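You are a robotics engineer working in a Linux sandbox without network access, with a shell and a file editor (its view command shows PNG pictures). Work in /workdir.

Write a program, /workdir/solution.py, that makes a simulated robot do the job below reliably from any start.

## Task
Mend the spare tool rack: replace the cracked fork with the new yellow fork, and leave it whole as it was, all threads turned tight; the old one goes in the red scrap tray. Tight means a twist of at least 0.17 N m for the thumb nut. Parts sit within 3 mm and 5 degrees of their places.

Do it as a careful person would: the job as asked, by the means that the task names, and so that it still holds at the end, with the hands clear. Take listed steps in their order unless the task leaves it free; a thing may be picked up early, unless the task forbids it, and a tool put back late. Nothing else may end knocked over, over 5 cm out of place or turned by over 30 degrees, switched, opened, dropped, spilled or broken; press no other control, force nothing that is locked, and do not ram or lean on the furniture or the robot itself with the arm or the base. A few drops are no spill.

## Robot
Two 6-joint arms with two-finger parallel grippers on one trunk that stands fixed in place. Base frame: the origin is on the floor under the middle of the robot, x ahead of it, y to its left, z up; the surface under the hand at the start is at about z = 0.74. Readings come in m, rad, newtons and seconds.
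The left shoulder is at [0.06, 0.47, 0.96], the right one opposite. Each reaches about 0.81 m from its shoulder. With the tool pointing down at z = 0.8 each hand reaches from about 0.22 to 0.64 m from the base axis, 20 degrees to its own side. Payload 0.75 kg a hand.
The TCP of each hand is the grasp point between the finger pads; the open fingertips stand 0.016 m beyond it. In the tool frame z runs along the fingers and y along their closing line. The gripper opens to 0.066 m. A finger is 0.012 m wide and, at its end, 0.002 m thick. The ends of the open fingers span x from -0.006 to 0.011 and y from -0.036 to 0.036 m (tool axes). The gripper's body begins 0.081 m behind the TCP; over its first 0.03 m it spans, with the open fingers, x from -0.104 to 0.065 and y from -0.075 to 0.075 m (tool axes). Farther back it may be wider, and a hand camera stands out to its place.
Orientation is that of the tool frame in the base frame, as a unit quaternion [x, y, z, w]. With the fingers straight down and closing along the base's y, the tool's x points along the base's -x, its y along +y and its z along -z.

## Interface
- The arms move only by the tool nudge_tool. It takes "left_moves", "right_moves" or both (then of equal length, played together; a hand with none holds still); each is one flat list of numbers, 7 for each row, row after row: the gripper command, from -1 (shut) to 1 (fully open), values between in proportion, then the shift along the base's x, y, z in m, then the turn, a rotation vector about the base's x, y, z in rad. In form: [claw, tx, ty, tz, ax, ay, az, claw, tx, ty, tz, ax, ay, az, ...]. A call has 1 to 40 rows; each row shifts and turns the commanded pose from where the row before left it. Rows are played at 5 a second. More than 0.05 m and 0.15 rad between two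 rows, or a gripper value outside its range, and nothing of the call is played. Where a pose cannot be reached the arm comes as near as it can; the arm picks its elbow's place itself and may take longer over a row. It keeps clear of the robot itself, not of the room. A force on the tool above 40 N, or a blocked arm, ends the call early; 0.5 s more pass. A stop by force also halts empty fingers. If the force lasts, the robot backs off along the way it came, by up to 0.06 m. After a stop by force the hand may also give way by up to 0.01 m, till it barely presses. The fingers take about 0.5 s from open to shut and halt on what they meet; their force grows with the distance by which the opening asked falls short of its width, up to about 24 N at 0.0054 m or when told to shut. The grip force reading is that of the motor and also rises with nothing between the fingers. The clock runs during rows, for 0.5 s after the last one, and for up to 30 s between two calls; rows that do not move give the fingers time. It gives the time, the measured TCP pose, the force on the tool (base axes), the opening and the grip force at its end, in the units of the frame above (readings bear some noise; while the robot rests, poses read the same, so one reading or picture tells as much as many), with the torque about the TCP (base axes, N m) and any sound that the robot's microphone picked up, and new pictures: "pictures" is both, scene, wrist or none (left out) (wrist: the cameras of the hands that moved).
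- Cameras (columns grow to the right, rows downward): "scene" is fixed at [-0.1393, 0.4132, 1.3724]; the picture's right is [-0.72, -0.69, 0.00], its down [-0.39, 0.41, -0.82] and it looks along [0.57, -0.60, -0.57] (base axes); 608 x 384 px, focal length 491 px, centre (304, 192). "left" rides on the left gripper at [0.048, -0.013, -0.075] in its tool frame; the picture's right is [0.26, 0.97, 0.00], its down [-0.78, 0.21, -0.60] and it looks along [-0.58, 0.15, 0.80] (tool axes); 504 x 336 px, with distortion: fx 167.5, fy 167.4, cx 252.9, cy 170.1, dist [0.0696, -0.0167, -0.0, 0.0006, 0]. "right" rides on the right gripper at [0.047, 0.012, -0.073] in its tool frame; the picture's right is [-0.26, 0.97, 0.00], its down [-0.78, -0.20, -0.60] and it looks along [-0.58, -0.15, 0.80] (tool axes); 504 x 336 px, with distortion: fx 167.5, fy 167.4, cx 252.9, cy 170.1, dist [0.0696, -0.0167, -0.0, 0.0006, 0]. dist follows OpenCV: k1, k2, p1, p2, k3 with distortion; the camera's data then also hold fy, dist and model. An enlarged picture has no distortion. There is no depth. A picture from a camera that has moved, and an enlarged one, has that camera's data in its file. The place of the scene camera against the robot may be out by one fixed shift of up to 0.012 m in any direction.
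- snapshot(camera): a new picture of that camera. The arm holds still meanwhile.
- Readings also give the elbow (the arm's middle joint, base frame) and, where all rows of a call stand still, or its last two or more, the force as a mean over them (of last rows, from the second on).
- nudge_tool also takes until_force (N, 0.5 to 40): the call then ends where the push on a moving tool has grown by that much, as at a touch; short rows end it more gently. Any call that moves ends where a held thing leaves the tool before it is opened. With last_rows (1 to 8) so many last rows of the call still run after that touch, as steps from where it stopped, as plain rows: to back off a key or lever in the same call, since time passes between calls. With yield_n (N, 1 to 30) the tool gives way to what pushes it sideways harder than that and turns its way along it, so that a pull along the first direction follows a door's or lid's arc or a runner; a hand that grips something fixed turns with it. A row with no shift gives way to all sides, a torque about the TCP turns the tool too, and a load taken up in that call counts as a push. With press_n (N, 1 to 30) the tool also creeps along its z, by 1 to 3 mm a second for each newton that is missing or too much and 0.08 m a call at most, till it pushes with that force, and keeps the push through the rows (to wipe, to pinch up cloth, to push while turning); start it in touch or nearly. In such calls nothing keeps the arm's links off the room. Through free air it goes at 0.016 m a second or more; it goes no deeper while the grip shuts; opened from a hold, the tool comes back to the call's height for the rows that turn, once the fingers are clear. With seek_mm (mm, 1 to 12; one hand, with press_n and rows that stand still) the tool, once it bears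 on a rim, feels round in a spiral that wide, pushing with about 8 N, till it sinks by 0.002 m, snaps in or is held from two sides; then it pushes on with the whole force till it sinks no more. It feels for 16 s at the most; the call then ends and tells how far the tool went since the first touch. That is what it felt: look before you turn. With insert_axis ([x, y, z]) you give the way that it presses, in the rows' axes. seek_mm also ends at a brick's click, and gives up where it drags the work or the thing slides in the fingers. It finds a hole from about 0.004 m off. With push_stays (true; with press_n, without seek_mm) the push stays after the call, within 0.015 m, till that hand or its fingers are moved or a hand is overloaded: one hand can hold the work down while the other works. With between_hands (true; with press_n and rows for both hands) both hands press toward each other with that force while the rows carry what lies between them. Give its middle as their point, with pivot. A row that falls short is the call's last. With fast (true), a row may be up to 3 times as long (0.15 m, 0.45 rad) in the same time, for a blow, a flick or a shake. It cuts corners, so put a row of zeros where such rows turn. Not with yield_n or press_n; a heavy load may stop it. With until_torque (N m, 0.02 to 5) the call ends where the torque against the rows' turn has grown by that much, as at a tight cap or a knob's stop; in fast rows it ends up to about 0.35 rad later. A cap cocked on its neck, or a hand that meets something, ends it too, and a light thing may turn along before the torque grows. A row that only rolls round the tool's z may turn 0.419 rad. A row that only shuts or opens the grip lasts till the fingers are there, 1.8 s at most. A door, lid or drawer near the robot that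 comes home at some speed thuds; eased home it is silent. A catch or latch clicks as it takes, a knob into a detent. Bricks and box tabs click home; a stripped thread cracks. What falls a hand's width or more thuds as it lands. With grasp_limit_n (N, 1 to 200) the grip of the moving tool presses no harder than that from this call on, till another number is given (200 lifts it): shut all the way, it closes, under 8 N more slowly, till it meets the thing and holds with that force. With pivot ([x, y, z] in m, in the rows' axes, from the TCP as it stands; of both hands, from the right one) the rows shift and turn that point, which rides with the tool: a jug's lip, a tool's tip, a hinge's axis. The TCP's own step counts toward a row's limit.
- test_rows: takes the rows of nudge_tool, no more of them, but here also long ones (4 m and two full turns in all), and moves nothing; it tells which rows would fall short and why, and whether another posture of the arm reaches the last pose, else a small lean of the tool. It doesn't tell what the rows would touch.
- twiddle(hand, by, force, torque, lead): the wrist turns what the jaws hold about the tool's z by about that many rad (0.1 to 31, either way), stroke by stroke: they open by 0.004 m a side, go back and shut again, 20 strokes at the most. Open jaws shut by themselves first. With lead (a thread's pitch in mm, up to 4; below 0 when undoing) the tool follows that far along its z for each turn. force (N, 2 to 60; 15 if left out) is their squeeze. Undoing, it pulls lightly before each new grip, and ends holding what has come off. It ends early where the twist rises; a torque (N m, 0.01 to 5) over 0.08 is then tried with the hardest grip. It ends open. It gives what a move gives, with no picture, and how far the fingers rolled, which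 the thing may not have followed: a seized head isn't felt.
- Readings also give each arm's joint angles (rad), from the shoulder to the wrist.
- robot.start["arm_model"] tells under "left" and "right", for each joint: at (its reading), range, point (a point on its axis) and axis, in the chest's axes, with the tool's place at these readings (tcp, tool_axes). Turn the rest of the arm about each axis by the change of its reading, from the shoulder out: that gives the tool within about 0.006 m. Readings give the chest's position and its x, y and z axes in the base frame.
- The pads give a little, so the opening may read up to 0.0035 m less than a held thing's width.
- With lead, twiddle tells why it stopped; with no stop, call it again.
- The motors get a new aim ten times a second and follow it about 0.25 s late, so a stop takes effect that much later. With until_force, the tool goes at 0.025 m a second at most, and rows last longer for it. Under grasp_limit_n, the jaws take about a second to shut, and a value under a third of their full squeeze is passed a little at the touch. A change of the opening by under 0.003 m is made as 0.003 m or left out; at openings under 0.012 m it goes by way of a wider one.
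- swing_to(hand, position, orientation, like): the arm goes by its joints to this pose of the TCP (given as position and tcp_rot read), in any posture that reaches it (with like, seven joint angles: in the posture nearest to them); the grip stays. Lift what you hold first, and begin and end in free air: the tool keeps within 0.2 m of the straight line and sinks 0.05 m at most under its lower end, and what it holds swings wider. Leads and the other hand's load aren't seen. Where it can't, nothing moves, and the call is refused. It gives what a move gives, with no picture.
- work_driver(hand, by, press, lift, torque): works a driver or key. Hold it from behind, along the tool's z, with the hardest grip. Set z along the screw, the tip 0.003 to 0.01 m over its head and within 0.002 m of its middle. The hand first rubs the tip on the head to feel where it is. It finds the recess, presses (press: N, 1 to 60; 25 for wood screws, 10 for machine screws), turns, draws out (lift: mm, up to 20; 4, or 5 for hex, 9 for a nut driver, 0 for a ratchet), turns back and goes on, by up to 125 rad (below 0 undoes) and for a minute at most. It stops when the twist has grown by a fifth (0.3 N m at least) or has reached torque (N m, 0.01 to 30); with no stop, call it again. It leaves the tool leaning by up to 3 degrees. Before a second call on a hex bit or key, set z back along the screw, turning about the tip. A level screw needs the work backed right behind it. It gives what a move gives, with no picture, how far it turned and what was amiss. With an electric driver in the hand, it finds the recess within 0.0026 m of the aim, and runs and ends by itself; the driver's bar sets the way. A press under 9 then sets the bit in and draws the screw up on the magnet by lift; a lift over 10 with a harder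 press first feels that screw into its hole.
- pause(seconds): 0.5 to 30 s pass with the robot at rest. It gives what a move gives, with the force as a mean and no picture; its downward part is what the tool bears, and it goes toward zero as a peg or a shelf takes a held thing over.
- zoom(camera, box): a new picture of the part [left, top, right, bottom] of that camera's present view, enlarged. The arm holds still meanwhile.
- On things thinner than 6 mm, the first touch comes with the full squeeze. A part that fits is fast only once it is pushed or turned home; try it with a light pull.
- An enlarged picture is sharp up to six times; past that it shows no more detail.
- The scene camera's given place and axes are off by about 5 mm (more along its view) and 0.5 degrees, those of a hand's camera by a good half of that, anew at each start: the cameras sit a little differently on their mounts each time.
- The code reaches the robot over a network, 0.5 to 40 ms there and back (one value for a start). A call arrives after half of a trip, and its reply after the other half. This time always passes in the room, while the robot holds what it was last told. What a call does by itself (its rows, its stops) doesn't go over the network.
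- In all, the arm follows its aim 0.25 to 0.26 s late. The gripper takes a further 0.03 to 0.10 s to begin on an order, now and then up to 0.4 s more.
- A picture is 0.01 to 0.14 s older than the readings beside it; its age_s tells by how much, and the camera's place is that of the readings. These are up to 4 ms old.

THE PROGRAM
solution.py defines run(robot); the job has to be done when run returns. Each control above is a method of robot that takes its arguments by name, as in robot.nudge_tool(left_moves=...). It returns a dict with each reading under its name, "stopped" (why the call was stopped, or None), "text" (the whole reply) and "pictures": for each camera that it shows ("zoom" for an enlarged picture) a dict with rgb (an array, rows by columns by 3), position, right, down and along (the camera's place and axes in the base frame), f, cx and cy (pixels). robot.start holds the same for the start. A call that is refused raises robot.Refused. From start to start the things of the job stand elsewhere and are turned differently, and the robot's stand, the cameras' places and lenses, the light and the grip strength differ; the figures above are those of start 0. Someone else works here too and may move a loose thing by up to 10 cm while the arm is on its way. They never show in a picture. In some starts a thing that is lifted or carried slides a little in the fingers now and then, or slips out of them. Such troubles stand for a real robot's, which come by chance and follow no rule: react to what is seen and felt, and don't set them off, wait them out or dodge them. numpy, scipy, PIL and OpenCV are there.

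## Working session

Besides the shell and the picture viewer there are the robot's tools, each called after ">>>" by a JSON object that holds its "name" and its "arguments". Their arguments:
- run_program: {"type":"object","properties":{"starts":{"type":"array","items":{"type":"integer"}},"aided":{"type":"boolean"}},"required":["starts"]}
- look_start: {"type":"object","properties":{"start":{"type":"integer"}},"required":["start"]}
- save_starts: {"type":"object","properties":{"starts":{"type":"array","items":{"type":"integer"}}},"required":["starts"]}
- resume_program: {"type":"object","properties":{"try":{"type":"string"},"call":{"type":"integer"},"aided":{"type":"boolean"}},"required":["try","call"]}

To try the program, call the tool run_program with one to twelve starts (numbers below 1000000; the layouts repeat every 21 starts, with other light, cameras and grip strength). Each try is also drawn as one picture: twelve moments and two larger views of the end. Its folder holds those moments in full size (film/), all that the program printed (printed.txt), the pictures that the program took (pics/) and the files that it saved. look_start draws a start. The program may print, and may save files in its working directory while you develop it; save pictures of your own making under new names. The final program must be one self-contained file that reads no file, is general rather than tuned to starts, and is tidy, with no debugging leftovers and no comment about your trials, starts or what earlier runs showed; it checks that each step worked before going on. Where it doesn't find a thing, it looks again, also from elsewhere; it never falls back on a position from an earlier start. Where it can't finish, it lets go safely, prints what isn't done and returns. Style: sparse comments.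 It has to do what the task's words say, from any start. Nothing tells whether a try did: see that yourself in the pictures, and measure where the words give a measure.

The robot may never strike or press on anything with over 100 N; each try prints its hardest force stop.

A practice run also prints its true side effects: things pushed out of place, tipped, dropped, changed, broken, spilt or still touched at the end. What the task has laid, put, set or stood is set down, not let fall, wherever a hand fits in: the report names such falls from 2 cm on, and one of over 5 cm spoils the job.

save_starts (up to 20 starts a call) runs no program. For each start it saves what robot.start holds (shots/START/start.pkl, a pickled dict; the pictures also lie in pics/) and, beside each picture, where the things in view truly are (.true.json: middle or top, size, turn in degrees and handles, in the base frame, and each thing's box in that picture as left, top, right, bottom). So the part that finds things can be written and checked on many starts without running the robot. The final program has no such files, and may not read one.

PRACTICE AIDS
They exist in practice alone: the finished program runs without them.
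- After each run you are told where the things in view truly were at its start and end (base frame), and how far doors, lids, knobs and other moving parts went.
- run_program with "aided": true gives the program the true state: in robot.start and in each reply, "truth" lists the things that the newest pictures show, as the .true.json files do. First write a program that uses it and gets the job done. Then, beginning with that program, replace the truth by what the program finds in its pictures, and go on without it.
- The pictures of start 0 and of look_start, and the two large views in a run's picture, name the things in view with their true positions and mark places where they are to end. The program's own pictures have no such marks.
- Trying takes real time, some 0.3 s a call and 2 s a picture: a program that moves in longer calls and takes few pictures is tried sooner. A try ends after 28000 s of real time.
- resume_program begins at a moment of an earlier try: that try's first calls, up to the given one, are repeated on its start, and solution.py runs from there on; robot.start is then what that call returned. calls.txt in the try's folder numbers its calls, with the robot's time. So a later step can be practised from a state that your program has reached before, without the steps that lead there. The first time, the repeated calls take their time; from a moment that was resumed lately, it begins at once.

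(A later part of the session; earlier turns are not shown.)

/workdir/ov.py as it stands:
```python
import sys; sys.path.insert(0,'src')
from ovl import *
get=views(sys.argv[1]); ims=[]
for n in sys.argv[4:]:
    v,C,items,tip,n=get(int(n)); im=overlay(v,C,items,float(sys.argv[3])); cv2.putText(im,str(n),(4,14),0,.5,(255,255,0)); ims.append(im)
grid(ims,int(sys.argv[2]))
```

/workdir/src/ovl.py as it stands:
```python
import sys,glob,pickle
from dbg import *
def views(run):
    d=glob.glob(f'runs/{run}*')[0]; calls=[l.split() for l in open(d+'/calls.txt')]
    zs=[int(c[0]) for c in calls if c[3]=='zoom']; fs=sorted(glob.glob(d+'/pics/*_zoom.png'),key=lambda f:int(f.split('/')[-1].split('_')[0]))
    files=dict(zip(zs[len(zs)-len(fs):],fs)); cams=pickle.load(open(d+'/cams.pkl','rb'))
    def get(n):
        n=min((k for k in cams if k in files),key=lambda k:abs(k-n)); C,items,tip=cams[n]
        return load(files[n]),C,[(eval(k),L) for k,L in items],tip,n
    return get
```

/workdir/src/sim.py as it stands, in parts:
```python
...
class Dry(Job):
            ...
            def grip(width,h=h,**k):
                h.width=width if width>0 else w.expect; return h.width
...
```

>>> {"name": "run_program", "arguments": {"starts": [3,5,6,7,16,22,25,35], "aided": true}}

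```text
start 3: the program ran to its end; ended at 106 s after 51 calls; force stops 0; side effects: none; picture: runs/027_start3/film.png
truly, at the start (base frame, m): yellow fork middle [0.447, 0.111, 0.849], turned 90.0 degrees; clamp strip middle [0.465, 0.111, 0.858], turned -90.0 degrees; spare tool holder middle [0.408, 0.111, 0.849], turned -90.0 degrees; yellow fork middle [0.297, 0.082, 0.744], turned 93.0 degrees; clamp strip middle [0.465, 0.003, 0.858], turned -90.0 degrees; spare tool holder middle [0.408, 0.003, 0.849], turned -90.0 degrees; yellow fork middle [0.447, -0.106, 0.849], turned 90.0 degrees; clamp strip middle [0.465, -0.106, 0.858], turned -90.0 degrees; spare tool holder middle [0.408, -0.106, 0.849], turned -90.0 degrees; thumb nut middle [0.465, 0.134, 0.869], turned -90.0 degrees; thumb nut middle [0.465, 0.09, 0.869], turned -90.0 degrees; thumb nut middle [0.465, 0.025, 0.869], turned -90.0 degrees; thumb nut middle [0.465, -0.019, 0.869], turned -90.0 degrees; thumb nut middle [0.465, -0.083, 0.869], turned -90.0 degrees; thumb nut middle [0.465, -0.127, 0.869], turned -90.0 degrees; cracked fork middle [0.447, 0.003, 0.849], turned 90.0 degrees
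truly, at the end (base frame, m): yellow fork middle [0.447, 0.111, 0.849], turned 90.0 degrees; clamp strip middle [0.465, 0.111, 0.858], turned -90.0 degrees; spare tool holder middle [0.408, 0.111, 0.849], turned -90.0 degrees; yellow fork middle [0.297, 0.082, 0.744], turned 93.0 degrees; clamp strip middle [0.465, 0.003, 0.858], turned -90.0 degrees; spare tool holder middle [0.408, 0.003, 0.849], turned -90.0 degrees; yellow fork middle [0.447, -0.106, 0.849], turned 90.0 degrees; clamp strip middle [0.465, -0.106, 0.858], turned -90.0 degrees; spare tool holder middle [0.408, -0.106, 0.849], turned -90.0 degrees; thumb nut middle [0.465, 0.134, 0.869], turned -90.0 degrees; thumb nut middle [0.465, 0.09, 0.869], turned -90.0 degrees; thumb nut middle [0.465, 0.025, 0.869], turned -90.0 degrees; thumb nut middle [0.465, -0.019, 0.869], turned -90.0 degrees; thumb nut middle [0.465, -0.083, 0.869], turned -90.0 degrees; thumb nut middle [0.465, -0.127, 0.869], turned -90.0 degrees; cracked fork middle [0.447, 0.003, 0.849], turned 90.0 degrees
Trouble('the new fork is not to be seen') | cpu 12

start 5: the program ran to its end; ended at 393 s after 244 calls; force stops 3, the hardest at 40 N; side effects: spare holder is still touched; picture: runs/027_start5/film.png
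truly, at the start (base frame, m): yellow fork middle [0.497, 0.212, 0.849], turned 90.0 degrees; clamp strip middle [0.515, 0.212, 0.858], turned -90.0 degrees; spare tool holder middle [0.458, 0.212, 0.849], turned -90.0 degrees; yellow fork middle [0.372, 0.064, 0.744], turned 61.0 degrees; clamp strip middle [0.515, 0.103, 0.858], turned -90.0 degrees; spare tool holder middle [0.458, 0.103, 0.849], turned -90.0 degrees; yellow fork middle [0.497, -0.005, 0.849], turned 90.0 degrees; clamp strip middle [0.515, -0.005, 0.858], turned -90.0 degrees; spare tool holder middle [0.458, -0.005, 0.849], turned -90.0 degrees; thumb nut middle [0.515, 0.234, 0.869], turned -90.0 degrees; thumb nut middle [0.515, 0.19, 0.869], turned -90.0 degrees; thumb nut middle [0.515, 0.125, 0.869], turned -90.0 degrees; thumb nut middle [0.515, 0.081, 0.869], turned -90.0 degrees; thumb nut middle [0.515, 0.017, 0.869], turned -90.0 degrees; thumb nut middle [0.515, -0.027, 0.869], turned -90.0 degrees; cracked fork middle [0.497, 0.103, 0.849], turned 90.0 degrees
truly, at the end (base frame, m): yellow fork middle [0.497, 0.212, 0.849], turned 90.0 degrees; clamp strip middle [0.515, 0.212, 0.858], turned -90.0 degrees; spare tool holder middle [0.458, 0.212, 0.849], turned -90.0 degrees; yellow fork middle [0.375, 0.014, 0.744], turned 63.0 degrees; clamp strip middle [0.515, 0.103, 0.858], turned -90.0 degrees; spare tool holder middle [0.344, 0.073, 0.818], turned -88.0 degrees; yellow fork middle [0.497, -0.005, 0.849], turned 90.0 degrees; clamp strip middle [0.515, -0.005, 0.858], turned -90.0 degrees; spare tool holder middle [0.458, -0.005, 0.849], turned -90.0 degrees; thumb nut middle [0.515, 0.234, 0.869], turned -90.0 degrees; thumb nut middle [0.515, 0.19, 0.869], turned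 -90.0 degrees; thumb nut middle [0.515, 0.125, 0.869], turned -90.0 degrees; thumb nut middle [0.515, 0.081, 0.869], turned -90.0 degrees; thumb nut middle [0.515, 0.017, 0.869], turned -90.0 degrees; thumb nut middle [0.515, -0.027, 0.869], turned -90.0 degrees; cracked fork middle [0.497, 0.103, 0.849], turned 90.0 degrees
Trouble('the right arm is blocked') | cpu 36

start 6: the program ran to its end; ended at 473 s after 354 calls; force stops 7, the hardest at 40 N; side effects: none; picture: runs/027_start6/film.png
truly, at the start (base frame, m): yellow fork middle [0.447, 0.011, 0.849], turned 90.0 degrees; clamp strip middle [0.465, 0.011, 0.858], turned -90.0 degrees; spare tool holder middle [0.408, 0.011, 0.849], turned -90.0 degrees; yellow fork middle [0.317, 0.129, 0.744], turned -26.0 degrees; clamp strip middle [0.465, -0.097, 0.858], turned -90.0 degrees; spare tool holder middle [0.408, -0.097, 0.849], turned -90.0 degrees; yellow fork middle [0.447, -0.206, 0.849], turned 90.0 degrees; clamp strip middle [0.465, -0.206, 0.858], turned -90.0 degrees; spare tool holder middle [0.408, -0.206, 0.849], turned -90.0 degrees; thumb nut middle [0.465, 0.034, 0.869], turned -90.0 degrees; thumb nut middle [0.465, -0.01, 0.869], turned -90.0 degrees; thumb nut middle [0.465, -0.075, 0.869], turned -90.0 degrees; thumb nut middle [0.465, -0.119, 0.869], turned -90.0 degrees; thumb nut middle [0.465, -0.183, 0.869], turned -90.0 degrees; thumb nut middle [0.465, -0.227, 0.869], turned -90.0 degrees; cracked fork middle [0.447, -0.097, 0.849], turned 90.0 degrees
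truly, at the end (base frame, m): yellow fork middle [0.447, 0.011, 0.849], turned 90.0 degrees; clamp strip middle [0.465, 0.011, 0.858], turned -90.0 degrees; spare tool holder middle [0.408, 0.011, 0.849], turned -90.0 degrees; yellow fork middle [0.293, 0.098, 0.744], turned -45.0 degrees; clamp strip middle [0.465, -0.097, 0.858], turned -90.0 degrees; spare tool holder middle [0.409, -0.097, 0.849], turned -75.0 degrees; yellow fork middle [0.447, -0.206, 0.849], turned 90.0 degrees; clamp strip middle [0.465, -0.206, 0.858], turned -90.0 degrees; spare tool holder middle [0.408, -0.206, 0.849], turned -90.0 degrees; thumb nut middle [0.465, 0.034, 0.869], turned -90.0 degrees; thumb nut middle [0.465, -0.01, 0.869], turned -90.0 degrees; thumb nut middle [0.465, -0.075, 0.869], turned -90.0 degrees; thumb nut middle [0.465, -0.119, 0.869], turned -90.0 degrees; thumb nut middle [0.465, -0.183, 0.869], turned -90.0 degrees; thumb nut middle [0.465, -0.227, 0.869], turned -90.0 degrees; cracked fork middle [0.447, -0.097, 0.849], turned 90.0 degrees
DONE 354 472.4 | cpu 27

start 7: the program ran to its end; ended at 129 s after 64 calls; force stops 0; side effects: tool fork is still touched; picture: runs/027_start7/film.png
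truly, at the start (base frame, m): yellow fork middle [0.497, 0.111, 0.849], turned 90.0 degrees; clamp strip middle [0.515, 0.111, 0.858], turned -90.0 degrees; spare tool holder middle [0.458, 0.111, 0.849], turned -90.0 degrees; yellow fork middle [0.374, 0.176, 0.744], turned -152.0 degrees; clamp strip middle [0.515, 0.003, 0.858], turned -90.0 degrees; spare tool holder middle [0.458, 0.003, 0.849], turned -90.0 degrees; yellow fork middle [0.497, -0.106, 0.849], turned 90.0 degrees; clamp strip middle [0.515, -0.106, 0.858], turned -90.0 degrees; spare tool holder middle [0.458, -0.106, 0.849], turned -90.0 degrees; thumb nut middle [0.515, 0.134, 0.869], turned -90.0 degrees; thumb nut middle [0.515, 0.09, 0.869], turned -90.0 degrees; thumb nut middle [0.515, 0.025, 0.869], turned -90.0 degrees; thumb nut middle [0.515, -0.019, 0.869], turned -90.0 degrees; thumb nut middle [0.515, -0.083, 0.869], turned -90.0 degrees; thumb nut middle [0.515, -0.127, 0.869], turned -90.0 degrees; cracked fork middle [0.497, 0.003, 0.849], turned 90.0 degrees
truly, at the end (base frame, m): yellow fork middle [0.497, 0.111, 0.849], turned 90.0 degrees; clamp strip middle [0.515, 0.111, 0.858], turned -90.0 degrees; spare tool holder middle [0.458, 0.111, 0.849], turned -90.0 degrees; yellow fork middle [0.289, 0.181, 0.775], turned -160.0 degrees; clamp strip middle [0.515, 0.003, 0.858], turned -90.0 degrees; spare tool holder middle [0.458, 0.003, 0.849], turned -90.0 degrees; yellow fork middle [0.497, -0.106, 0.849], turned 90.0 degrees; clamp strip middle [0.515, -0.106, 0.858], turned -90.0 degrees; spare tool holder middle [0.458, -0.106, 0.849], turned -90.0 degrees; thumb nut middle [0.515, 0.134, 0.869], turned -90.0 degrees; thumb nut middle [0.515, 0.09, 0.869],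 turned -90.0 degrees; thumb nut middle [0.515, 0.025, 0.869], turned -90.0 degrees; thumb nut middle [0.515, -0.019, 0.869], turned -90.0 degrees; thumb nut middle [0.515, -0.083, 0.869], turned -90.0 degrees; thumb nut middle [0.515, -0.127, 0.869], turned -90.0 degrees; cracked fork middle [0.497, 0.003, 0.849], turned 90.0 degrees
Traceback (most recent call last):
  File "solution.py", line 1721, in main
    try: carry(w)
         ~~~~~^^^
  File "solution.py", line 1713, in carry
    w.travel(hand,P@G); out.append(rel())

start 16: the program ran to its end; ended at 261 s after 135 calls; force stops 0; side effects: none; picture: runs/027_start16/film.png
truly, at the start (base frame, m): yellow fork middle [0.273, 0.36, 0.849], turned 135.0 degrees; clamp strip middle [0.285, 0.372, 0.858], turned -45.0 degrees; spare tool holder middle [0.245, 0.332, 0.849], turned -45.0 degrees; yellow fork middle [0.288, 0.145, 0.744], turned 35.0 degrees; clamp strip middle [0.362, 0.296, 0.858], turned -45.0 degrees; spare tool holder middle [0.322, 0.255, 0.849], turned -45.0 degrees; yellow fork middle [0.426, 0.206, 0.849], turned 135.0 degrees; clamp strip middle [0.439, 0.219, 0.858], turned -45.0 degrees; spare tool holder middle [0.398, 0.179, 0.849], turned -45.0 degrees; thumb nut middle [0.27, 0.388, 0.869], turned -45.0 degrees; thumb nut middle [0.301, 0.357, 0.869], turned -45.0 degrees; thumb nut middle [0.346, 0.311, 0.869], turned -45.0 degrees; thumb nut middle [0.378, 0.28, 0.869], turned -45.0 degrees; thumb nut middle [0.423, 0.234, 0.869], turned -45.0 degrees; thumb nut middle [0.454, 0.203, 0.869], turned -45.0 degrees; cracked fork middle [0.349, 0.283, 0.849], turned 135.0 degrees
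truly, at the end (base frame, m): yellow fork middle [0.273, 0.36, 0.849], turned 135.0 degrees; clamp strip middle [0.285, 0.372, 0.858], turned -45.0 degrees; spare tool holder middle [0.245, 0.332, 0.849], turned -45.0 degrees; yellow fork middle [0.287, 0.133, 0.744], turned 38.0 degrees; clamp strip middle [0.362, 0.296, 0.858], turned -45.0 degrees; spare tool holder middle [0.322, 0.255, 0.849], turned -45.0 degrees; yellow fork middle [0.426, 0.206, 0.849], turned 135.0 degrees; clamp strip middle [0.439, 0.219, 0.858], turned -45.0 degrees; spare tool holder middle [0.398, 0.179, 0.849], turned -45.0 degrees; thumb nut middle [0.27, 0.388, 0.869], turned -45.0 degrees; thumb nut middle [0.301, 0.357, 0.869], turned -45.0 degrees; thumb nut middle [0.346, 0.311, 0.869], turned -45.0 degrees; thumb nut middle [0.378, 0.28, 0.869], turned -45.0 degrees; thumb nut middle [0.423, 0.234, 0.869], turned -45.0 degrees; thumb nut middle [0.454, 0.203, 0.869], turned -45.0 degrees; cracked fork middle [0.349, 0.283, 0.849], turned 135.0 degrees
Trouble('a pose is out of reach') | cpu 14

start 22: the program ran to its end; ended at 477 s after 326 calls; force stops 2, the hardest at 40 N; side effects: none; picture: runs/027_start22/film.png
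truly, at the start (base frame, m): yellow fork middle [0.447, 0.212, 0.849], turned 90.0 degrees; clamp strip middle [0.465, 0.212, 0.858], turned -90.0 degrees; spare tool holder middle [0.408, 0.212, 0.849], turned -90.0 degrees; yellow fork middle [0.368, 0.323, 0.744], turned -36.0 degrees; clamp strip middle [0.465, 0.103, 0.858], turned -90.0 degrees; spare tool holder middle [0.408, 0.103, 0.849], turned -90.0 degrees; yellow fork middle [0.447, -0.005, 0.849], turned 90.0 degrees; clamp strip middle [0.465, -0.005, 0.858], turned -90.0 degrees; spare tool holder middle [0.408, -0.005, 0.849], turned -90.0 degrees; thumb nut middle [0.465, 0.234, 0.869], turned -90.0 degrees; thumb nut middle [0.465, 0.19, 0.869], turned -90.0 degrees; thumb nut middle [0.465, 0.125, 0.869], turned -90.0 degrees; thumb nut middle [0.465, 0.081, 0.869], turned -90.0 degrees; thumb nut middle [0.465, 0.017, 0.869], turned -90.0 degrees; thumb nut middle [0.465, -0.027, 0.869], turned -90.0 degrees; cracked fork middle [0.447, 0.103, 0.849], turned 90.0 degrees
truly, at the end (base frame, m): yellow fork middle [0.447, 0.212, 0.849], turned 90.0 degrees; clamp strip middle [0.465, 0.212, 0.858], turned -90.0 degrees; spare tool holder middle [0.408, 0.212, 0.849], turned -90.0 degrees; yellow fork middle [0.37, 0.317, 0.744], turned -50.0 degrees; clamp strip middle [0.465, 0.103, 0.858], turned -90.0 degrees; spare tool holder middle [0.408, 0.103, 0.849], turned -102.0 degrees; yellow fork middle [0.447, -0.005, 0.849], turned 90.0 degrees; clamp strip middle [0.465, -0.005, 0.858], turned -90.0 degrees; spare tool holder middle [0.408, -0.005, 0.849], turned -90.0 degrees; thumb nut middle [0.465, 0.234, 0.869], turned -90.0 degrees; thumb nut middle [0.465, 0.19, 0.869], turned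 -90.0 degrees; thumb nut middle [0.465, 0.125, 0.869], turned -90.0 degrees; thumb nut middle [0.465, 0.081, 0.869], turned -90.0 degrees; thumb nut middle [0.465, 0.017, 0.869], turned -90.0 degrees; thumb nut middle [0.465, -0.027, 0.869], turned -90.0 degrees; cracked fork middle [0.447, 0.103, 0.849], turned 90.0 degrees
DONE 326 476.2 | cpu 28

start 25: the program ran to its end; ended at 439 s after 289 calls; force stops 0; side effects: spare holder on the floor; picture: runs/027_start25/film.png
truly, at the start (base frame, m): yellow fork middle [0.447, 0.111, 0.849], turned 90.0 degrees; clamp strip middle [0.465, 0.111, 0.858], turned -90.0 degrees; spare tool holder middle [0.408, 0.111, 0.849], turned -90.0 degrees; yellow fork middle [0.35, 0.268, 0.744], turned 84.0 degrees; clamp strip middle [0.465, 0.003, 0.858], turned -90.0 degrees; spare tool holder middle [0.408, 0.003, 0.849], turned -90.0 degrees; yellow fork middle [0.447, -0.106, 0.849], turned 90.0 degrees; clamp strip middle [0.465, -0.106, 0.858], turned -90.0 degrees; spare tool holder middle [0.408, -0.106, 0.849], turned -90.0 degrees; thumb nut middle [0.465, 0.134, 0.869], turned -90.0 degrees; thumb nut middle [0.465, 0.09, 0.869], turned -90.0 degrees; thumb nut middle [0.465, 0.025, 0.869], turned -90.0 degrees; thumb nut middle [0.465, -0.019, 0.869], turned -90.0 degrees; thumb nut middle [0.465, -0.083, 0.869], turned -90.0 degrees; thumb nut middle [0.465, -0.127, 0.869], turned -90.0 degrees; cracked fork middle [0.447, 0.003, 0.849], turned 90.0 degrees
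truly, at the end (base frame, m): yellow fork middle [0.447, 0.111, 0.849], turned 90.0 degrees; clamp strip middle [0.465, 0.111, 0.858], turned -90.0 degrees; spare tool holder middle [0.408, 0.111, 0.849], turned -90.0 degrees; yellow fork middle [0.364, 0.247, 0.744], turned 71.0 degrees; clamp strip middle [0.465, 0.003, 0.858], turned -90.0 degrees; spare tool holder middle [0.18, 0.597, 0.021], turned -170.0 degrees; yellow fork middle [0.447, -0.106, 0.849], turned 90.0 degrees; spare tool holder middle [0.408, -0.106, 0.849], turned -90.0 degrees; thumb nut middle [0.465, 0.134, 0.869], turned -90.0 degrees; thumb nut middle [0.465, 0.09, 0.869], turned -90.0 degrees; thumb nut middle [0.465, 0.025, 0.869], turned -90.0 degrees; thumb nut middle [0.465, -0.019, 0.869], turned -90.0 degrees; thumb nut middle [0.465, -0.127, 0.869], turned -90.0 degrees; cracked fork middle [0.447, 0.003, 0.849], turned 90.0 degrees; red scrap tray top [0.368, -0.277, 0.744], turned -90.0 degrees; left sprung finger middle [0.387, 0.087, 0.849], turned to -0.0 degrees (shut 0.0, open 16.0)
truly, parts that move: left sprung finger turns from 0 (shut) to 16 (open) degrees: -0 at the start, -0 to -0 on the way, -0 at the end
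Trouble('the tool holder is not to be seen') | cpu 31

start 35: the program ran to its end; ended at 225 s after 138 calls; force stops 7, the hardest at 43 N; side effects: none; picture: runs/027_start35/film.png
truly, at the start (base frame, m): yellow fork middle [0.447, 0.211, 0.849], turned 90.0 degrees; clamp strip middle [0.465, 0.211, 0.858], turned -90.0 degrees; spare tool holder middle [0.408, 0.211, 0.849], turned -90.0 degrees; yellow fork middle [0.341, 0.275, 0.744], turned -116.0 degrees; clamp strip middle [0.465, 0.103, 0.858], turned -90.0 degrees; spare tool holder middle [0.408, 0.103, 0.849], turned -90.0 degrees; yellow fork middle [0.447, -0.006, 0.849], turned 90.0 degrees; clamp strip middle [0.465, -0.006, 0.858], turned -90.0 degrees; spare tool holder middle [0.408, -0.006, 0.849], turned -90.0 degrees; thumb nut middle [0.465, 0.234, 0.869], turned -90.0 degrees; thumb nut middle [0.465, 0.19, 0.869], turned -90.0 degrees; thumb nut middle [0.465, 0.125, 0.869], turned -90.0 degrees; thumb nut middle [0.465, 0.081, 0.869], turned -90.0 degrees; thumb nut middle [0.465, 0.017, 0.869], turned -90.0 degrees; thumb nut middle [0.465, -0.027, 0.869], turned -90.0 degrees; cracked fork middle [0.447, 0.103, 0.849], turned 90.0 degrees
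truly, at the end (base frame, m): yellow fork middle [0.447, 0.211, 0.849], turned 90.0 degrees; clamp strip middle [0.465, 0.211, 0.858], turned -90.0 degrees; spare tool holder middle [0.408, 0.211, 0.849], turned -90.0 degrees; yellow fork middle [0.341, 0.275, 0.744], turned -116.0 degrees; clamp strip middle [0.465, 0.103, 0.858], turned -90.0 degrees; spare tool holder middle [0.409, 0.103, 0.849], turned -116.0 degrees; yellow fork middle [0.447, -0.006, 0.849], turned 90.0 degrees; clamp strip middle [0.465, -0.006, 0.858], turned -90.0 degrees; spare tool holder middle [0.408, -0.006, 0.849], turned -90.0 degrees; thumb nut middle [0.465, 0.234, 0.869], turned -90.0 degrees; thumb nut middle [0.465, 0.19, 0.869], turned -90.0 degrees; thumb nut middle [0.465, 0.125, 0.869], turned -90.0 degrees; thumb nut middle [0.465, 0.081, 0.869], turned -90.0 degrees; thumb nut middle [0.465, 0.017, 0.869], turned -90.0 degrees; thumb nut middle [0.465, -0.027, 0.869], turned -90.0 degrees; cracked fork middle [0.447, 0.103, 0.849], turned 90.0 degrees
DONE 138 224.3 | cpu 19
```

```bash
cd /workdir; for s in 3 5 6 7 16 22 25 35; do echo "#### $s"; grep -E "^(carry|tray|force|.*Trouble|.*Error|.*SOUND|  found|the )|hand:" runs/027_start$s/log.txt | grep -v "raise " | cut -c1-330 | sed 's/the force on the tool passed its limit.*/40N/; s/  */ /g; s/yaw //g; s/tilt /t/g'; done
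```

```text
#### 3
<run_path>.Trouble: the new fork is not to be seen
#### 5
tray [-102.2 -279.7 -105. ] [0. 0. 0.1] []
carry 0 [-1.4 -0.7 1.6] -2 t0 w13.6 / [-1.2 -1.2 1.3] -2 t1 w13.6 / [-1.8 -0.3 1.7] -1 t0 w13.6 / [-1.9 -0.3 1.7] -1 t1 w13.5 / [-1.3 -0.1 1. ] -1 t1 w13.5 / [-1.4 -1.4 1.1] -1 t1 w13.5
carry 1 [-2.4 -1.6 1.6] -3 t1 w14.0 / [-3.2 -2.5 1.9] -4 t1 w14.0 / [-3.2 -0.9 1.1] -4 t1 w14.0 / [-3. -2. 1.7] -3 t1 w14.0 / [-3.7 -1.4 1.2] -4 t1 w14.0 / [-2.8 -1.8 1.6] -4 t1 w14.0
carry 2 [-1.9 -0.1 1.3] -2 t0 w13.6 / [-1.8 -1.3 1.4] -2 t0 w13.6 / [-2.7 -0.5 1.9] -2 t1 w13.6 / [-2.2 0.2 2.5] -2 t1 w13.6 / [-1.9 -0.5 1.9] -2 t1 w13.6 / [-1.9 -0.8 1.4] -2 t0 w13.6
carry 3 [-2.3 -0.7 1.1] -3 t0 w13.9 / [-2.3 -1.2 1.8] -3 t0 w13.9 / [-2.8 -0.8 1.7] -3 t1 w13.9 / [-3.2 0.2 1.7] -3 t1 w13.9 / [-2.7 -0.5 0.9] -3 t1 w13.8 / [-3.3 -1.3 2.2] -3 t0 w13.8
force [ 8. 25.4 -13.9] [ 12.8 8.5 12.8 -13.4 7.1 17.6]
force [ 7.2 22.7 -12.9] [ 12.8 8.4 12.8 -13.3 7.2 17.5] [-141.7 -5.9 -23.9] [-1.8 0.3 -0.4]
right hand: stopped in row 4 (right hand): 40N
force/lag 2/72
right hand: stopped in row 4 (right hand): 40N
force/lag 3/73
right hand: stopped in row 4 (right hand): 40N
force/lag 1/74
<run_path>.Trouble: the right arm is blocked
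#### 6
tray [-114.7 -290.6 -105. ] [ 0. 0. 94.9] []
carry 0 [4.5 3.3 5.1] -1 t0 w13.3 / [3.6 2.5 4.6] -1 t1 w13.3 / [3.1 3.1 2.5] -1 t0 w13.3 / [2.3 3.2 3.1] -1 t1 w13.3 / [3.4 3.6 2.6] -1 t0 w13.3 / [3.1 2.8 3.8] -2 t0 w13.3
carry 1 [2.6 6.5 4.5] -4 t0 w14.3 / [1.8 4.4 5.2] -4 t1 w14.3 / [1.5 6.1 3.1] -4 t1 w14.3 / [0.4 5.8 3.9] -4 t0 w14.3 / [2.2 5.8 2.2] -4 t1 w14.3 / [1.5 5.2 5. ] -3 t0 w14.3
carry 2 [2.7 7.5 5.1] -5 t0 w14.3 / [2. 6. 5.7] -5 t0 w14.3 / [1.3 7. 3.2] -5 t1 w14.3 / [0.3 6.7 4.1] -4 t1 w14.3 / [1.4 6.2 3.3] -5 t0 w14.3 / [1.4 5.9 5.5] -5 t0 w14.3
carry 3 [4.3 5. 4.4] -3 t1 w13.6 / [3.3 4.3 4.4] -3 t1 w13.6 / [3. 3.8 2.2] -2 t1 w13.6 / [2. 4. 3.8] -2 t1 w13.6 / [3.7 4.7 2. ] -3 t1 w13.6 / [3.2 3.3 4.6] -3 t1 w13.6
force [ 5.1 -19.8 -13.5] [ 14. 7.7 13.6 -14.3 7.7 17.3]
force [ 4.7 -16.8 -13. ] [ 14. 7.7 13.6 -14.3 7.7 17.3] [-141.3 2. -1.6] [ 0.3 -0.1 0.5]
force/lag 24/5 21/7 21/9 20/2 19/7 19/8 19/2 18/10 18/15 17/2
right hand: stopped in row 5 (right hand): 40N
right hand: stopped in row 4 (right hand): 40N
right hand: stopped in row 4 (right hand): 40N
right hand: stopped in row 4 (right hand): 40N
right hand: stopped in row 4 (right hand): 40N
right hand: stopped in row 4 (right hand): 40N
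right hand: stopped in row 4 (right hand): 40N
#### 7
tray [-115.1 -293.5 -105. ] [ 0. 0. 94.7] []
<run_path>.Trouble: a pose is out of reach
#### 16
tray [-113.7 -293. -105. ] [ 0. 0. 94.4] []
<run_path>.Trouble: the fingers do not get hold of the new fork
<run_path>.Trouble: a pose is out of reach
#### 22
tray [-112.5 -277.3 -105. ] [0. 0. 0.3] []
carry 0 [0.6 3.6 2. ] -2 t1 w13.7 / [ 1.7 3.4 -0.1] -2 t1 w13.7 / [ 0.2 3.4 -0.6] -2 t0 w13.7 / [0.6 3.4 0.3] -2 t1 w13.7 / [-0.1 3.2 -0.2] -2 t0 w13.7 / [ 2. 2.9 -0.2] -2 t1 w13.7
carry 1 [1.2 3.1 1.3] -2 t0 w13.7 / [1.8 3. 0.3] -2 t0 w13.7 / [0.1 4. 0.1] -2 t0 w13.7 / [1. 4.1 0.4] -2 t0 w13.7 / [0.3 3.3 0.1] -2 t0 w13.7 / [ 2. 3. -0.1] -2 t0 w13.7
carry 2 [0.4 3.4 1.1] -3 t1 w13.7 / [2. 3. 0.6] -2 t1 w13.7 / [1.2 3.8 0. ] -2 t1 w13.7 / [0.3 3.6 0.1] -3 t1 w13.7 / [ 0.4 3.5 -0.5] -2 t1 w13.7 / [1.9 3.8 0.5] -2 t1 w13.7
carry 3 [0.7 2.5 1.5] -2 t0 w13.7 / [ 2.3 2.8 -0.3] -2 t1 w13.7 / [ 0.4 3.5 -0.3] -2 t0 w13.7 / [1.3 3. 0.3] -2 t1 w13.7 / [1.4 3. 0. ] -2 t0 w13.7 / [2. 3.1 0.2] -2 t0 w13.7
force [ 4.3 18. -12.9] [ 13.7 7.8 13.6 -13.5 7.9 17.8]
force [ 3.4 15.2 -12.1] [ 13.7 7.8 13.6 -13.5 7.9 17.8] [-142.4 -2.8 -6.5] [-0.5 0.1 -0.4]
force/lag 22/13 20/12 19/8 17/11 17/6 17/10 17/9 15/7 16/7 16/6
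left hand: stopped in row 6 (left hand): 40N
left hand: stopped in row 7 (left hand): 40N
#### 25
tray [-115.7 -296.8 -105. ] [ 0. 0. 94.2] []
carry 0 [4.2 0.2 1.5] 0 t0 w13.7 / [ 3.1 -0.9 1.5] -1 t1 w13.7 / [1.6 0.2 1.6] -1 t1 w13.7 / [ 1.6 -0.1 1.8] -1 t0 w13.7 / [2.2 0.1 1.1] 0 t0 w13.7 / [ 3.3 -1.1 1.4] -1 t1 w13.7
carry 1 [ 4. -0.3 1.6] 0 t0 w13.3 / [ 3.2 -0.1 2.1] 0 t0 w13.3 / [ 2. -0.7 0.6] -0 t0 w13.3 / [ 2. -0. 1.9] 0 t0 w13.3 / [ 2. -0.2 1.5] -1 t0 w13.3 / [ 2.7 -0.9 2.2] -1 t1 w13.3
carry 2 [ 3.8 -0.3 1.8] -0 t0 w13.7 / [ 3. -1.1 1.4] 0 t1 w13.7 / [ 1.4 -0.5 1.2] 0 t1 w13.7 / [1.6 0.1 1.3] -0 t0 w13.7 / [ 1.4 -0.3 1.3] 0 t1 w13.7 / [ 3. -0.2 2.2] 0 t0 w13.7
carry 3 [-0.4 -2.5 2.3] -3 t0 w13.5 / [-1.2 -2.5 2.7] -3 t0 w13.5 / [-1.9 -2.1 1.3] -3 t0 w13.5 / [-2.3 -1.9 1.9] -3 t0 w13.5 / [-1.7 -1.6 1.2] -3 t0 w13.5 / [-1.1 -1.9 2.6] -2 t0 w13.5
force [ 3.9 -13.5 -13.6] [ 13.3 5. 18.9 -16.2 7.3 21.9]
force [ 2.7 -10.6 -12.6] [ 13.3 5. 18.9 -16.2 7.3 21.9] [-142.8 2.2 -0.4] [-0.1 -0.2 0.6]
force/lag 13/-1 14/2 18/1 18/-4 17/-0 16/-1 17/-4 17/-2 16/1 16/1 14/-1 14/-5 14/2 13/-2 13/-1 14/-0 2/3 3/-1 3/4
 SOUND 264 ['heard: thud, thud, thud']
left hand: stopped in row 25 (left hand): the held thing left the tool; the commanded pose is now the measured one
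the tool holder is not where it should be
<run_path>.Trouble: the tool holder is not to be seen
#### 35
tray [ -97.1 -278.3 -105. ] [0. 0. 0.2] []
IndexError: list index out of range
force [ 6. 24.4 -11.7] [ 13.6 8. 13.3 -13.2 8.2 18.5]
force [ 5. 22.4 -10.8] [ 13.6 8. 13.3 -13.2 8.2 18.5] [-142.3 -4. -16.3] [-1.3 0.3 -0.6]
right hand: stopped in row 4 (right hand): 40N
force/lag 36/52 3/103
force/lag 23/12 21/10 20/15 20/13 19/14 18/17 17/16 16/6 17/11 17/7
left hand: stopped in row 4 (left hand): 40N
left hand: stopped in row 5 (left hand): 40N
left hand: stopped in row 6 (left hand): 40N
left hand: stopped in row 4 (left hand): 40N
left hand: stopped in row 4 (left hand): 40N
left hand: stopped in row 4 (left hand): 40N
```

```bash
cd /workdir; for s in 22 6; do echo "#### $s"; sed -n '/=== hang_holder/,$p' runs/027_start$s/log.txt | grep -v "^    look" | cut -c1-200 | sed 's/the force on the tool passed its limit.*/40N/; s/  */ /g; s/true //'| head -48; done; echo; sed -n '/=== pull_holder/,/Traceback/p' runs/027_start25/log.txt | grep -v "^    look" | cut -c1-200 | sed 's/  */ /g' | head -12
```

```text
#### 22
=== hang_holder_ call 257 t 394
 measure 260 tool holder 0.68 [-0. -0. 0.1] [-0. -0. -0.]
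261 401 [-0.9 1.4 0.3] [-0. 0.1 1.4] w30.4 | [-150.9 1.3 20.8] [-0. 0.1 1.4] | ['[-151. 1. 20.] yaw -180 tilt 180']
 measure 269 tool holder 0.72 [-0. 0. 0.] [-0. 0. -0.]
275 417 before [ 0.2 -0.1 0.5] [ 0.2 0.1 -0.2] w30.4 | [-109.9 -0. 6. ] [ 0.2 0.1 -0.2] | ['[-110. 0. 6.] yaw 178 tilt 180']
277 419 -0.1 [-0. 0.5 -0.3] [0.2 0.1 0. ] w30.4 | [-100. 0.5 5.2] [0.2 0.1 0. ] | ['[-100. 0. 5.] yaw 178 tilt 180']
279 421 -0.091 [ 0. 0.6 -0.7] [0.2 0.1 0. ] w30.4 | [-91. 0.7 4.8] [0.2 0.1 0. ] | ['[-91. 1. 5.] yaw 178 tilt 180']
281 422 -0.083 [-0. 0. -0.9] [0.2 0.2 0.1] w30.4 | [-83.1 0.1 4.6] [0.2 0.2 0.1] | ['[-83. 0. 4.] yaw 179 tilt 180']
 measure 283 tool holder 0.75 [-0.1 0. 0.2] [-0.2 -0.5 -0.2]
287 428 back [0. 0. 0.] [0. 0. 0.] w50.2 | [-82.9 0.1 4. ] [ 0. 0. -0.3] | ['[-83. 0. 4.] yaw 178 tilt 180']
=== seat_holder_ call 288 t 428
 measure 293 tool holder 0.61 [-0.1 -0. -0. ] [ 0. 0. -0.]
294 445 seen [0. 0. 0.] [0. 0. 0.] w39.5 | [-83. 0.1 4. ] [0. 0. 4.7] | ['[-83. 0. 4.] yaw 178 tilt 180']
303 456 push 0 [4.6 0.4 0.7] [-0. 0.1 -0.2] w11.8 | [-83. 0.1 4. ] [0. 0. 4.7] | ['[-83. 0. 4.] yaw 179 tilt 180']
305 458 push 0 [ 1.2 -2.4 0.8] [-0.3 0.3 -0.2] w12.9 | [-83. 0.1 4. ] [0. 0. 4.7] | ['[-82. 0. 4.] yaw -180 tilt 180']
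307 460 push 3 [ 1.4 -2.2 1. ] [-0.5 0.3 -0. ] w12.2 | [-83. 0.1 4. ] [0. 0. 4.7] | ['[-81. 0. 4.] yaw -180 tilt 180']
309 462 push 6 [ 1.3 -2.5 1.2] [-0.7 0.3 0.1] w12.2 | [-83. 0.1 4. ] [0. 0. 4.7] | ['[-80. 0. 4.] yaw -180 tilt 180']
311 464 push 9 [6.2 0. 2.7] [-0.6 0.3 0.5] w12.5 | [-83. 0.1 4. ] [0. 0. 4.7] | ['[-75. 0. 4.] yaw -180 tilt 180']
left hand: stopped in row 6 (left hand): 40N
314 466 push 9 [1.9 0.4 2.3] [-0.9 0.2 1.1] w11.8 | [-83. 0.1 4. ] [0. 0. 4.7] | ['[-58. 0. 4.] yaw 170 tilt 180']
left hand: stopped in row 7 (left hand): 40N
317 469 push 12 [17.5 13.2 5.9] [-0.5 -0.4 3.8] w10.6 | [-83. 0.1 4. ] [0. 0. 4.7] | ['[-57. 0. 4.] yaw 168 tilt 180']
 measure 324 tool holder 0.66 [-0. -0. -0.] [0. 0. 0.]
325 476 seen [0. 0. 0.] [0. 0. 0.] w39.9 | [-57. -0. 4.] [ 0. 0. 26.] | ['[-57. 0. 4.] yaw 168 tilt 180']
DONE 326 476.2
#### 6
=== hang_holder_ call 249 t 366
 measure 252 tool holder 0.77 [ 1.4 -0.8 -1.6] [ 0.3 -2.2 0.6]
253 373 [ 2. 1.5 -1.4] [ 0.6 -2.2 0.4] w29.7 | [-147.4 1.7 19. ] [ 0.6 -2.2 0.4] | ['[-148. 3. 19.] yaw -177 tilt 178']
 measure 257 tool holder 0.72 [ 0. -0. 0.] [ 0. -0. 0.]
264 385 before [-0.7 0.3 -0.6] [-0.1 0.4 0.2] w29.7 | [-110.8 0.2 4.9] [-0.1 0.4 0.2] | ['[-112. 0. 6.] yaw -178 tilt 179']
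266 386 -0.1 [-1. 0.1 -0.9] [ 0.2 -0. -0. ] w29.7 | [-100.9 0.1 4.6] [ 0.2 -0. -0. ] | ['[-102. 0. 6.] yaw -179 tilt 180']
268 388 -0.091 [-0.9 0.8 -0.5] [ 0.2 -0.1 -0.2] w29.7 | [-91.9 0.9 5. ] [ 0.2 -0.1 -0.2] | ['[-93. 0. 6.] yaw -179 tilt 180']
270 390 -0.083 [-2. 0.7 -1.8] [ 0.2 -0.1 -0.3] w29.7 | [-84.9 0.8 3.7] [ 0.2 -0.1 -0.3] | ['[-86. 0. 5.] yaw -179 tilt 180']
 measure 272 tool holder 0.79 [ 0. -0. -0.] [ 0. -0. 0.]
276 396 back [0. 0. 0.] [0. 0. 0.] w49.7 | [-85.2 1.1 4. ] [ 0. 0. -0.4] | ['[-86. 0. 4.] yaw -179 tilt 180']
=== seat_holder_ call 277 t 396
 measure 282 tool holder 0.66 [-1.9 -0.4 0.1] [ 0.1 -0. -0. ]
283 412 seen [0. 0. 0.] [0. 0. 0.] w39.9 | [-87.1 0.8 4. ] [0. 0. 0.1] | ['[-86. 0. 4.] yaw -179 tilt 180']
291 422 push 0 [ 5. 0.5 -0.4] [0.2 0.2 0.3] w11.9 | [-87.1 0.8 4. ] [0. 0. 0.1] | ['[-86. 0. 4.] yaw -179 tilt 180']
293 424 push 0 [ 2.4 1. -0.2] [0.1 0. 0.5] w12.3 | [-87.1 0.8 4. ] [0. 0. 0.1] | ['[-84. 0. 4.] yaw -179 tilt 180']
295 425 push 0 [ 1.9 1.6 -0.4] [0.2 0. 0.5] w12.9 | [-87.1 0.8 4. ] [0. 0. 0.1] | ['[-82. 0. 4.] yaw -180 tilt 180']
297 427 push 3 [ 1.7 0.9 -0.5] [0.2 0. 0.3] w12.3 | [-87.1 0.8 4. ] [0. 0. 0.1] | ['[-81. 0. 4.] yaw -179 tilt 180']
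299 429 push 6 [ 1. 1.1 -0.5] [0.1 0.2 0.4] w12.3 | [-87.1 0.8 4. ] [0. 0. 0.1] | ['[-80. 0. 4.] yaw -179 tilt 180']
301 431 push 9 [ 5.8 0. -0.3] [0.1 0.1 0.1] w12.6 | [-87.1 0.8 4. ] [0. 0. 0.1] | ['[-75. 0. 4.] yaw -179 tilt 180']
right hand: stopped in row 5 (right hand): 40N
304 433 push 9 [-0.5 0.3 -0.1] [ 0.2 0.3 -0.1] w11.9 | [-87.1 0.8 4. ] [0. 0. 0.1] | ['[-75. 0. 4.] yaw -179 tilt 180']
right hand: stopped in row 4 (right hand): 40N
307 435 push 12 [-0.3 0.4 0.1] [ 0.4 0.3 -0.3] w11.9 | [-87.1 0.8 4. ] [0. 0. 0.1] | ['[-75. 0. 4.] yaw -179 tilt 180']
right hand: stopped in row 4 (right hand): 40N
310 437 push 15 [-0.1 0.6 0.3] [ 0.2 0.4 -0.2] w11.9 | [-87.1 0.8 4. ] [0. 0. 0.1] | ['[-75. 0. 4.] yaw -179 tilt 180']
right hand: stopped in row 4 (right hand): 40N
313 439 push 18 [0.9 0.4 1.8] [-0.2 0.3 -0.5] w11.9 | [-87.1 0.8 4. ] [0. 0. 0.1] | ['[-75. 0. 4.] yaw -180 tilt 180']
right hand: stopped in row 4 (right hand): 40N
316 441 push 21 [0. 0.2 1.9] [ 0. 0.1 -0.6] w11.9 | [-87.1 0.8 4. ] [0. 0. 0.1] | ['[-75. 0. 4.] yaw -180 tilt 180']
right hand: stopped in row 4 (right hand): 40N
319 443 push 24 [ 0. -0. 2.1] [ 0.3 0.1 -0.9] w11.9 | [-87.1 0.8 4. ] [0. 0. 0.1] | ['[-75. 0. 4.] yaw -180 tilt 180']
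right hand: stopped in row 4 (right hand): 40N
322 445 push 27 [ 0.3 -0.4 2.5] [ 0.5 -0. -1.1] w11.9 | [-87.1 0.8 4. ] [0. 0. 0.1] | ['[-75. 0. 4.] yaw -180 tilt 180']
 measure 329 tool holder 0.71 [-0.2 -0. 0. ] [ 0. 0. -0.]
330 451 seen [0. 0. 0.] [0. 0. 0.] w39.9 | [-75.1 -0. 4. ] [ 0. 0. -2.] | ['[-75. 0. 4.] yaw -180 tilt 180']
337 460 push 0 [ 4.7 0.4 -0. ] [0. 0.1 0.5] w12.3 | [-75.1 -0. 4. ] [ 0. 0. -2.] | ['[-75. 0. 4.] yaw -180 tilt 180']
339 462 push 0 [ 0.3 0.9 -0.3] [0.1 0.5 0.1] w12.9 | [-75.1 -0. 4. ] [ 0. 0. -2.] | ['[-75. 0. 4.] yaw -180 tilt 180']
341 463 push 3 [ 0.3 0.5 -0.4] [ 0.1 0.5 -0.2] w12.3 | [-75.1 -0. 4. ] [ 0. 0. -2.] | ['[-75. 0. 4.] yaw -180 tilt 180']
343 465 push 6 [ 2.4 1.6 -0.5] [0.4 0.5 0. ] w12.3 | [-75.1 -0. 4. ] [ 0. 0. -2.] | ['[-72. 1. 4.] yaw -180 tilt 180']
345 467 push 6 [ 16.6 -10.3 1.7] [ 0. 0. -2.] w11.5 | [-75.1 -0. 4. ] [ 0. 0. -2.] | ['[-56. 0. 4.] yaw -165 tilt 180']
 measure 352 tool holder 0.72 [-0.1 -0. 0. ] [ 0. -0. 0.]
353 472 seen [0. 0. 0.] [0. 0. 0.] w39.9 | [-57.1 -0. 4. ] [ 0. 0. -23.5] | ['[-56. 0. 4.] yaw -165 tilt 180']
DONE 354 472.4

=== pull_holder_ call 228 t 336
240 360 pull 0 [-29.4 1.1 1.2] [-0.3 -0.5 0.4] w29.8
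241 363 out [-85.4 2.1 -0.9] [-0. -0.2 0.5] w29.8 | [-142.5 1.8 3.1] [-0. -0.2 0.5] | ['[-142. 2. 2.] yaw -179 tilt 178']
force [ 3.9 -13.5 -13.6] [ 13.3 5. 18.9 -16.2 7.3 21.9]
force [ 2.7 -10.6 -12.6] [ 13.3 5. 18.9 -16.2 7.3 21.9] [-142.8 2.2 -0.4] [-0.1 -0.2 0.6]
force/lag 13/-1 14/2 18/1 18/-4 17/-0 16/-1 17/-4 17/-2 16/1 16/1 14/-1 14/-5 14/2 13/-2 13/-1 14/-0 2/3 3/-1 3/4
262 393 parked [0.9 0.4 1.8] [-0.4 -0.3 -0.6] w27.4 | [-169. 280.3 30.8] [ -0.2 -0.5 -60.6] | ['[-167. 279. 25.] yaw 116 tilt 160']
=== hang_holder_ call 263 t 393
 SOUND 264 ['heard: thud, thud, thud']
left hand: stopped in row 25 (left hand): the held thing left the tool; the commanded pose is now the measured one
the tool holder is not where it should be
 spot 268 tool holder False
```

```bash
cd /workdir
sed -n '10,30p' runs/027_start3/log.txt | grep -v "^  File\|^    [a-z]*(\|~~" | cut -c1-150 | head -14; echo; grep -v "^    look\|^  File\|~~\|\^\^" runs/027_start16/log.txt | cut -c1-170 | sed 's/  */ /g' | head -50;  python3 ov.py 027_start3 3 0.9 35 38 41 44 47 51
```

```text
    look 29 0.82 [0.9 0.2 0.3] [-0.  -0.1 -0. ]
    spot 33 new fork False
    spot 33 scrap tray [-115.5 -294.4 -105. ] [ 0.   0.  94.7]
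    spot 36 new fork False
    spot 39 new fork False
    spot 42 new fork False
    spot 45 new fork False
    spot 48 new fork False
    spot 51 new fork False
Traceback (most recent call last):

 spot 34 new fork [-165.2 -71.3 -105. ] [ -0. -0. -100.4]
 spot 34 scrap tray [-113.7 -293. -105. ] [ 0. 0. 94.4]
tray [-113.7 -293. -105. ] [ 0. 0. 94.4] []
 measure 37 new fork 0.71 [ 3.4 -1. 0.5] [ 0.1 -0.1 0.4]
 measure 40 new fork 0.77 [ 0.2 0.1 -0.1] [-0. -0. -0.1]
 measure 42 new fork 0.86 [ 1. -0. -1.4] [ 0.1 0.2 -0.1]
 45 136 down [-0.7 -2.1 3.8] [-0.2 0. 0.2] w25.2 | [-163.8 -57.9 -101.6] [ 0.2 -0.2 -100.1] | ['[-160.1 -55.9 -100. ] yaw -99 tilt 0']
 measure 50 new fork 0.74 [ 1.3 -0.5 0.2] [-0. -0. 0.6]
 measure 57 new fork 0.81 [ 0.6 0.1 -0.1] [ 0. -0. 0.]
 64 161 down [-0.4 -0.3 3.4] [-0.1 0.1 -0.1] w25.2 | [-164.7 -59.6 -101.4] [ 0.2 -0.2 -99.4] | ['[-160.8 -56.6 -101. ] yaw -99 tilt 0']
 measure 73 new fork 0.76 [ 3.5 -3.8 -0.1] [0.2 0.2 0.1]
 measure 77 new fork 0.86 [ 0.2 -0.3 -0.3] [-0. -0. -0.]
 84 185 down [ 0.4 -0.8 4. ] [-0.1 -0.2 0.1] w24.7 | [-169.4 -62.6 -101.8] [ 0.4 -0.2 -99.3] | ['[-165.1 -59.4 -101. ] yaw -99 tilt 0']
 measure 89 new fork 0.87 [-0.1 -0.2 0.1] [0. 0. 0.3]
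 measure 96 new fork 0.86 [0.3 0.1 0. ] [ 0. -0. 0.]
 99 203 down [-0. -0.9 3.8] [-0.3 -0.1 0.1] w24.7 | [-169.7 -62.8 -101.7] [ 0.4 -0.2 -99. ] | ['[-165.8 -60.1 -101. ] yaw -98 tilt 0']
 measure 104 new fork 0.82 [ 0.7 -0.6 0. ] [ 0. -0. 0.5]
 measure 106 new fork 0.84 [ 0.4 0.2 -0. ] [ 0. -0. -0.]
111 218 down [-0.3 -0.7 3.9] [ 0.1 0.1 -0.1] w24.7 | [-170.3 -63.8 -101.7] [ 0.4 -0.2 -98.6] | ['[-166.5 -60.8 -101. ] yaw -98 tilt 0']
 measure 116 new fork 0.83 [ 0.5 -0.7 0.1] [0. 0. 0.7]
 measure 119 new fork 0.84 [ 0.4 0.1 -0. ] [-0. -0. 0.1]
128 240 down [-0.3 -1.1 4. ] [-0.4 0. -0.2] w24.7 | [-171.2 -64.6 -101.6] [ 0.4 -0.2 -97.7] | ['[-167.2 -61.5 -101. ] yaw -97 tilt 0']
Traceback (most recent call last):
<run_path>.Trouble: the fingers do not get hold of the new fork

=== pull_holder_ call 130 t 242
Traceback (most recent call last):
<run_path>.Trouble: a pose is out of reach
```

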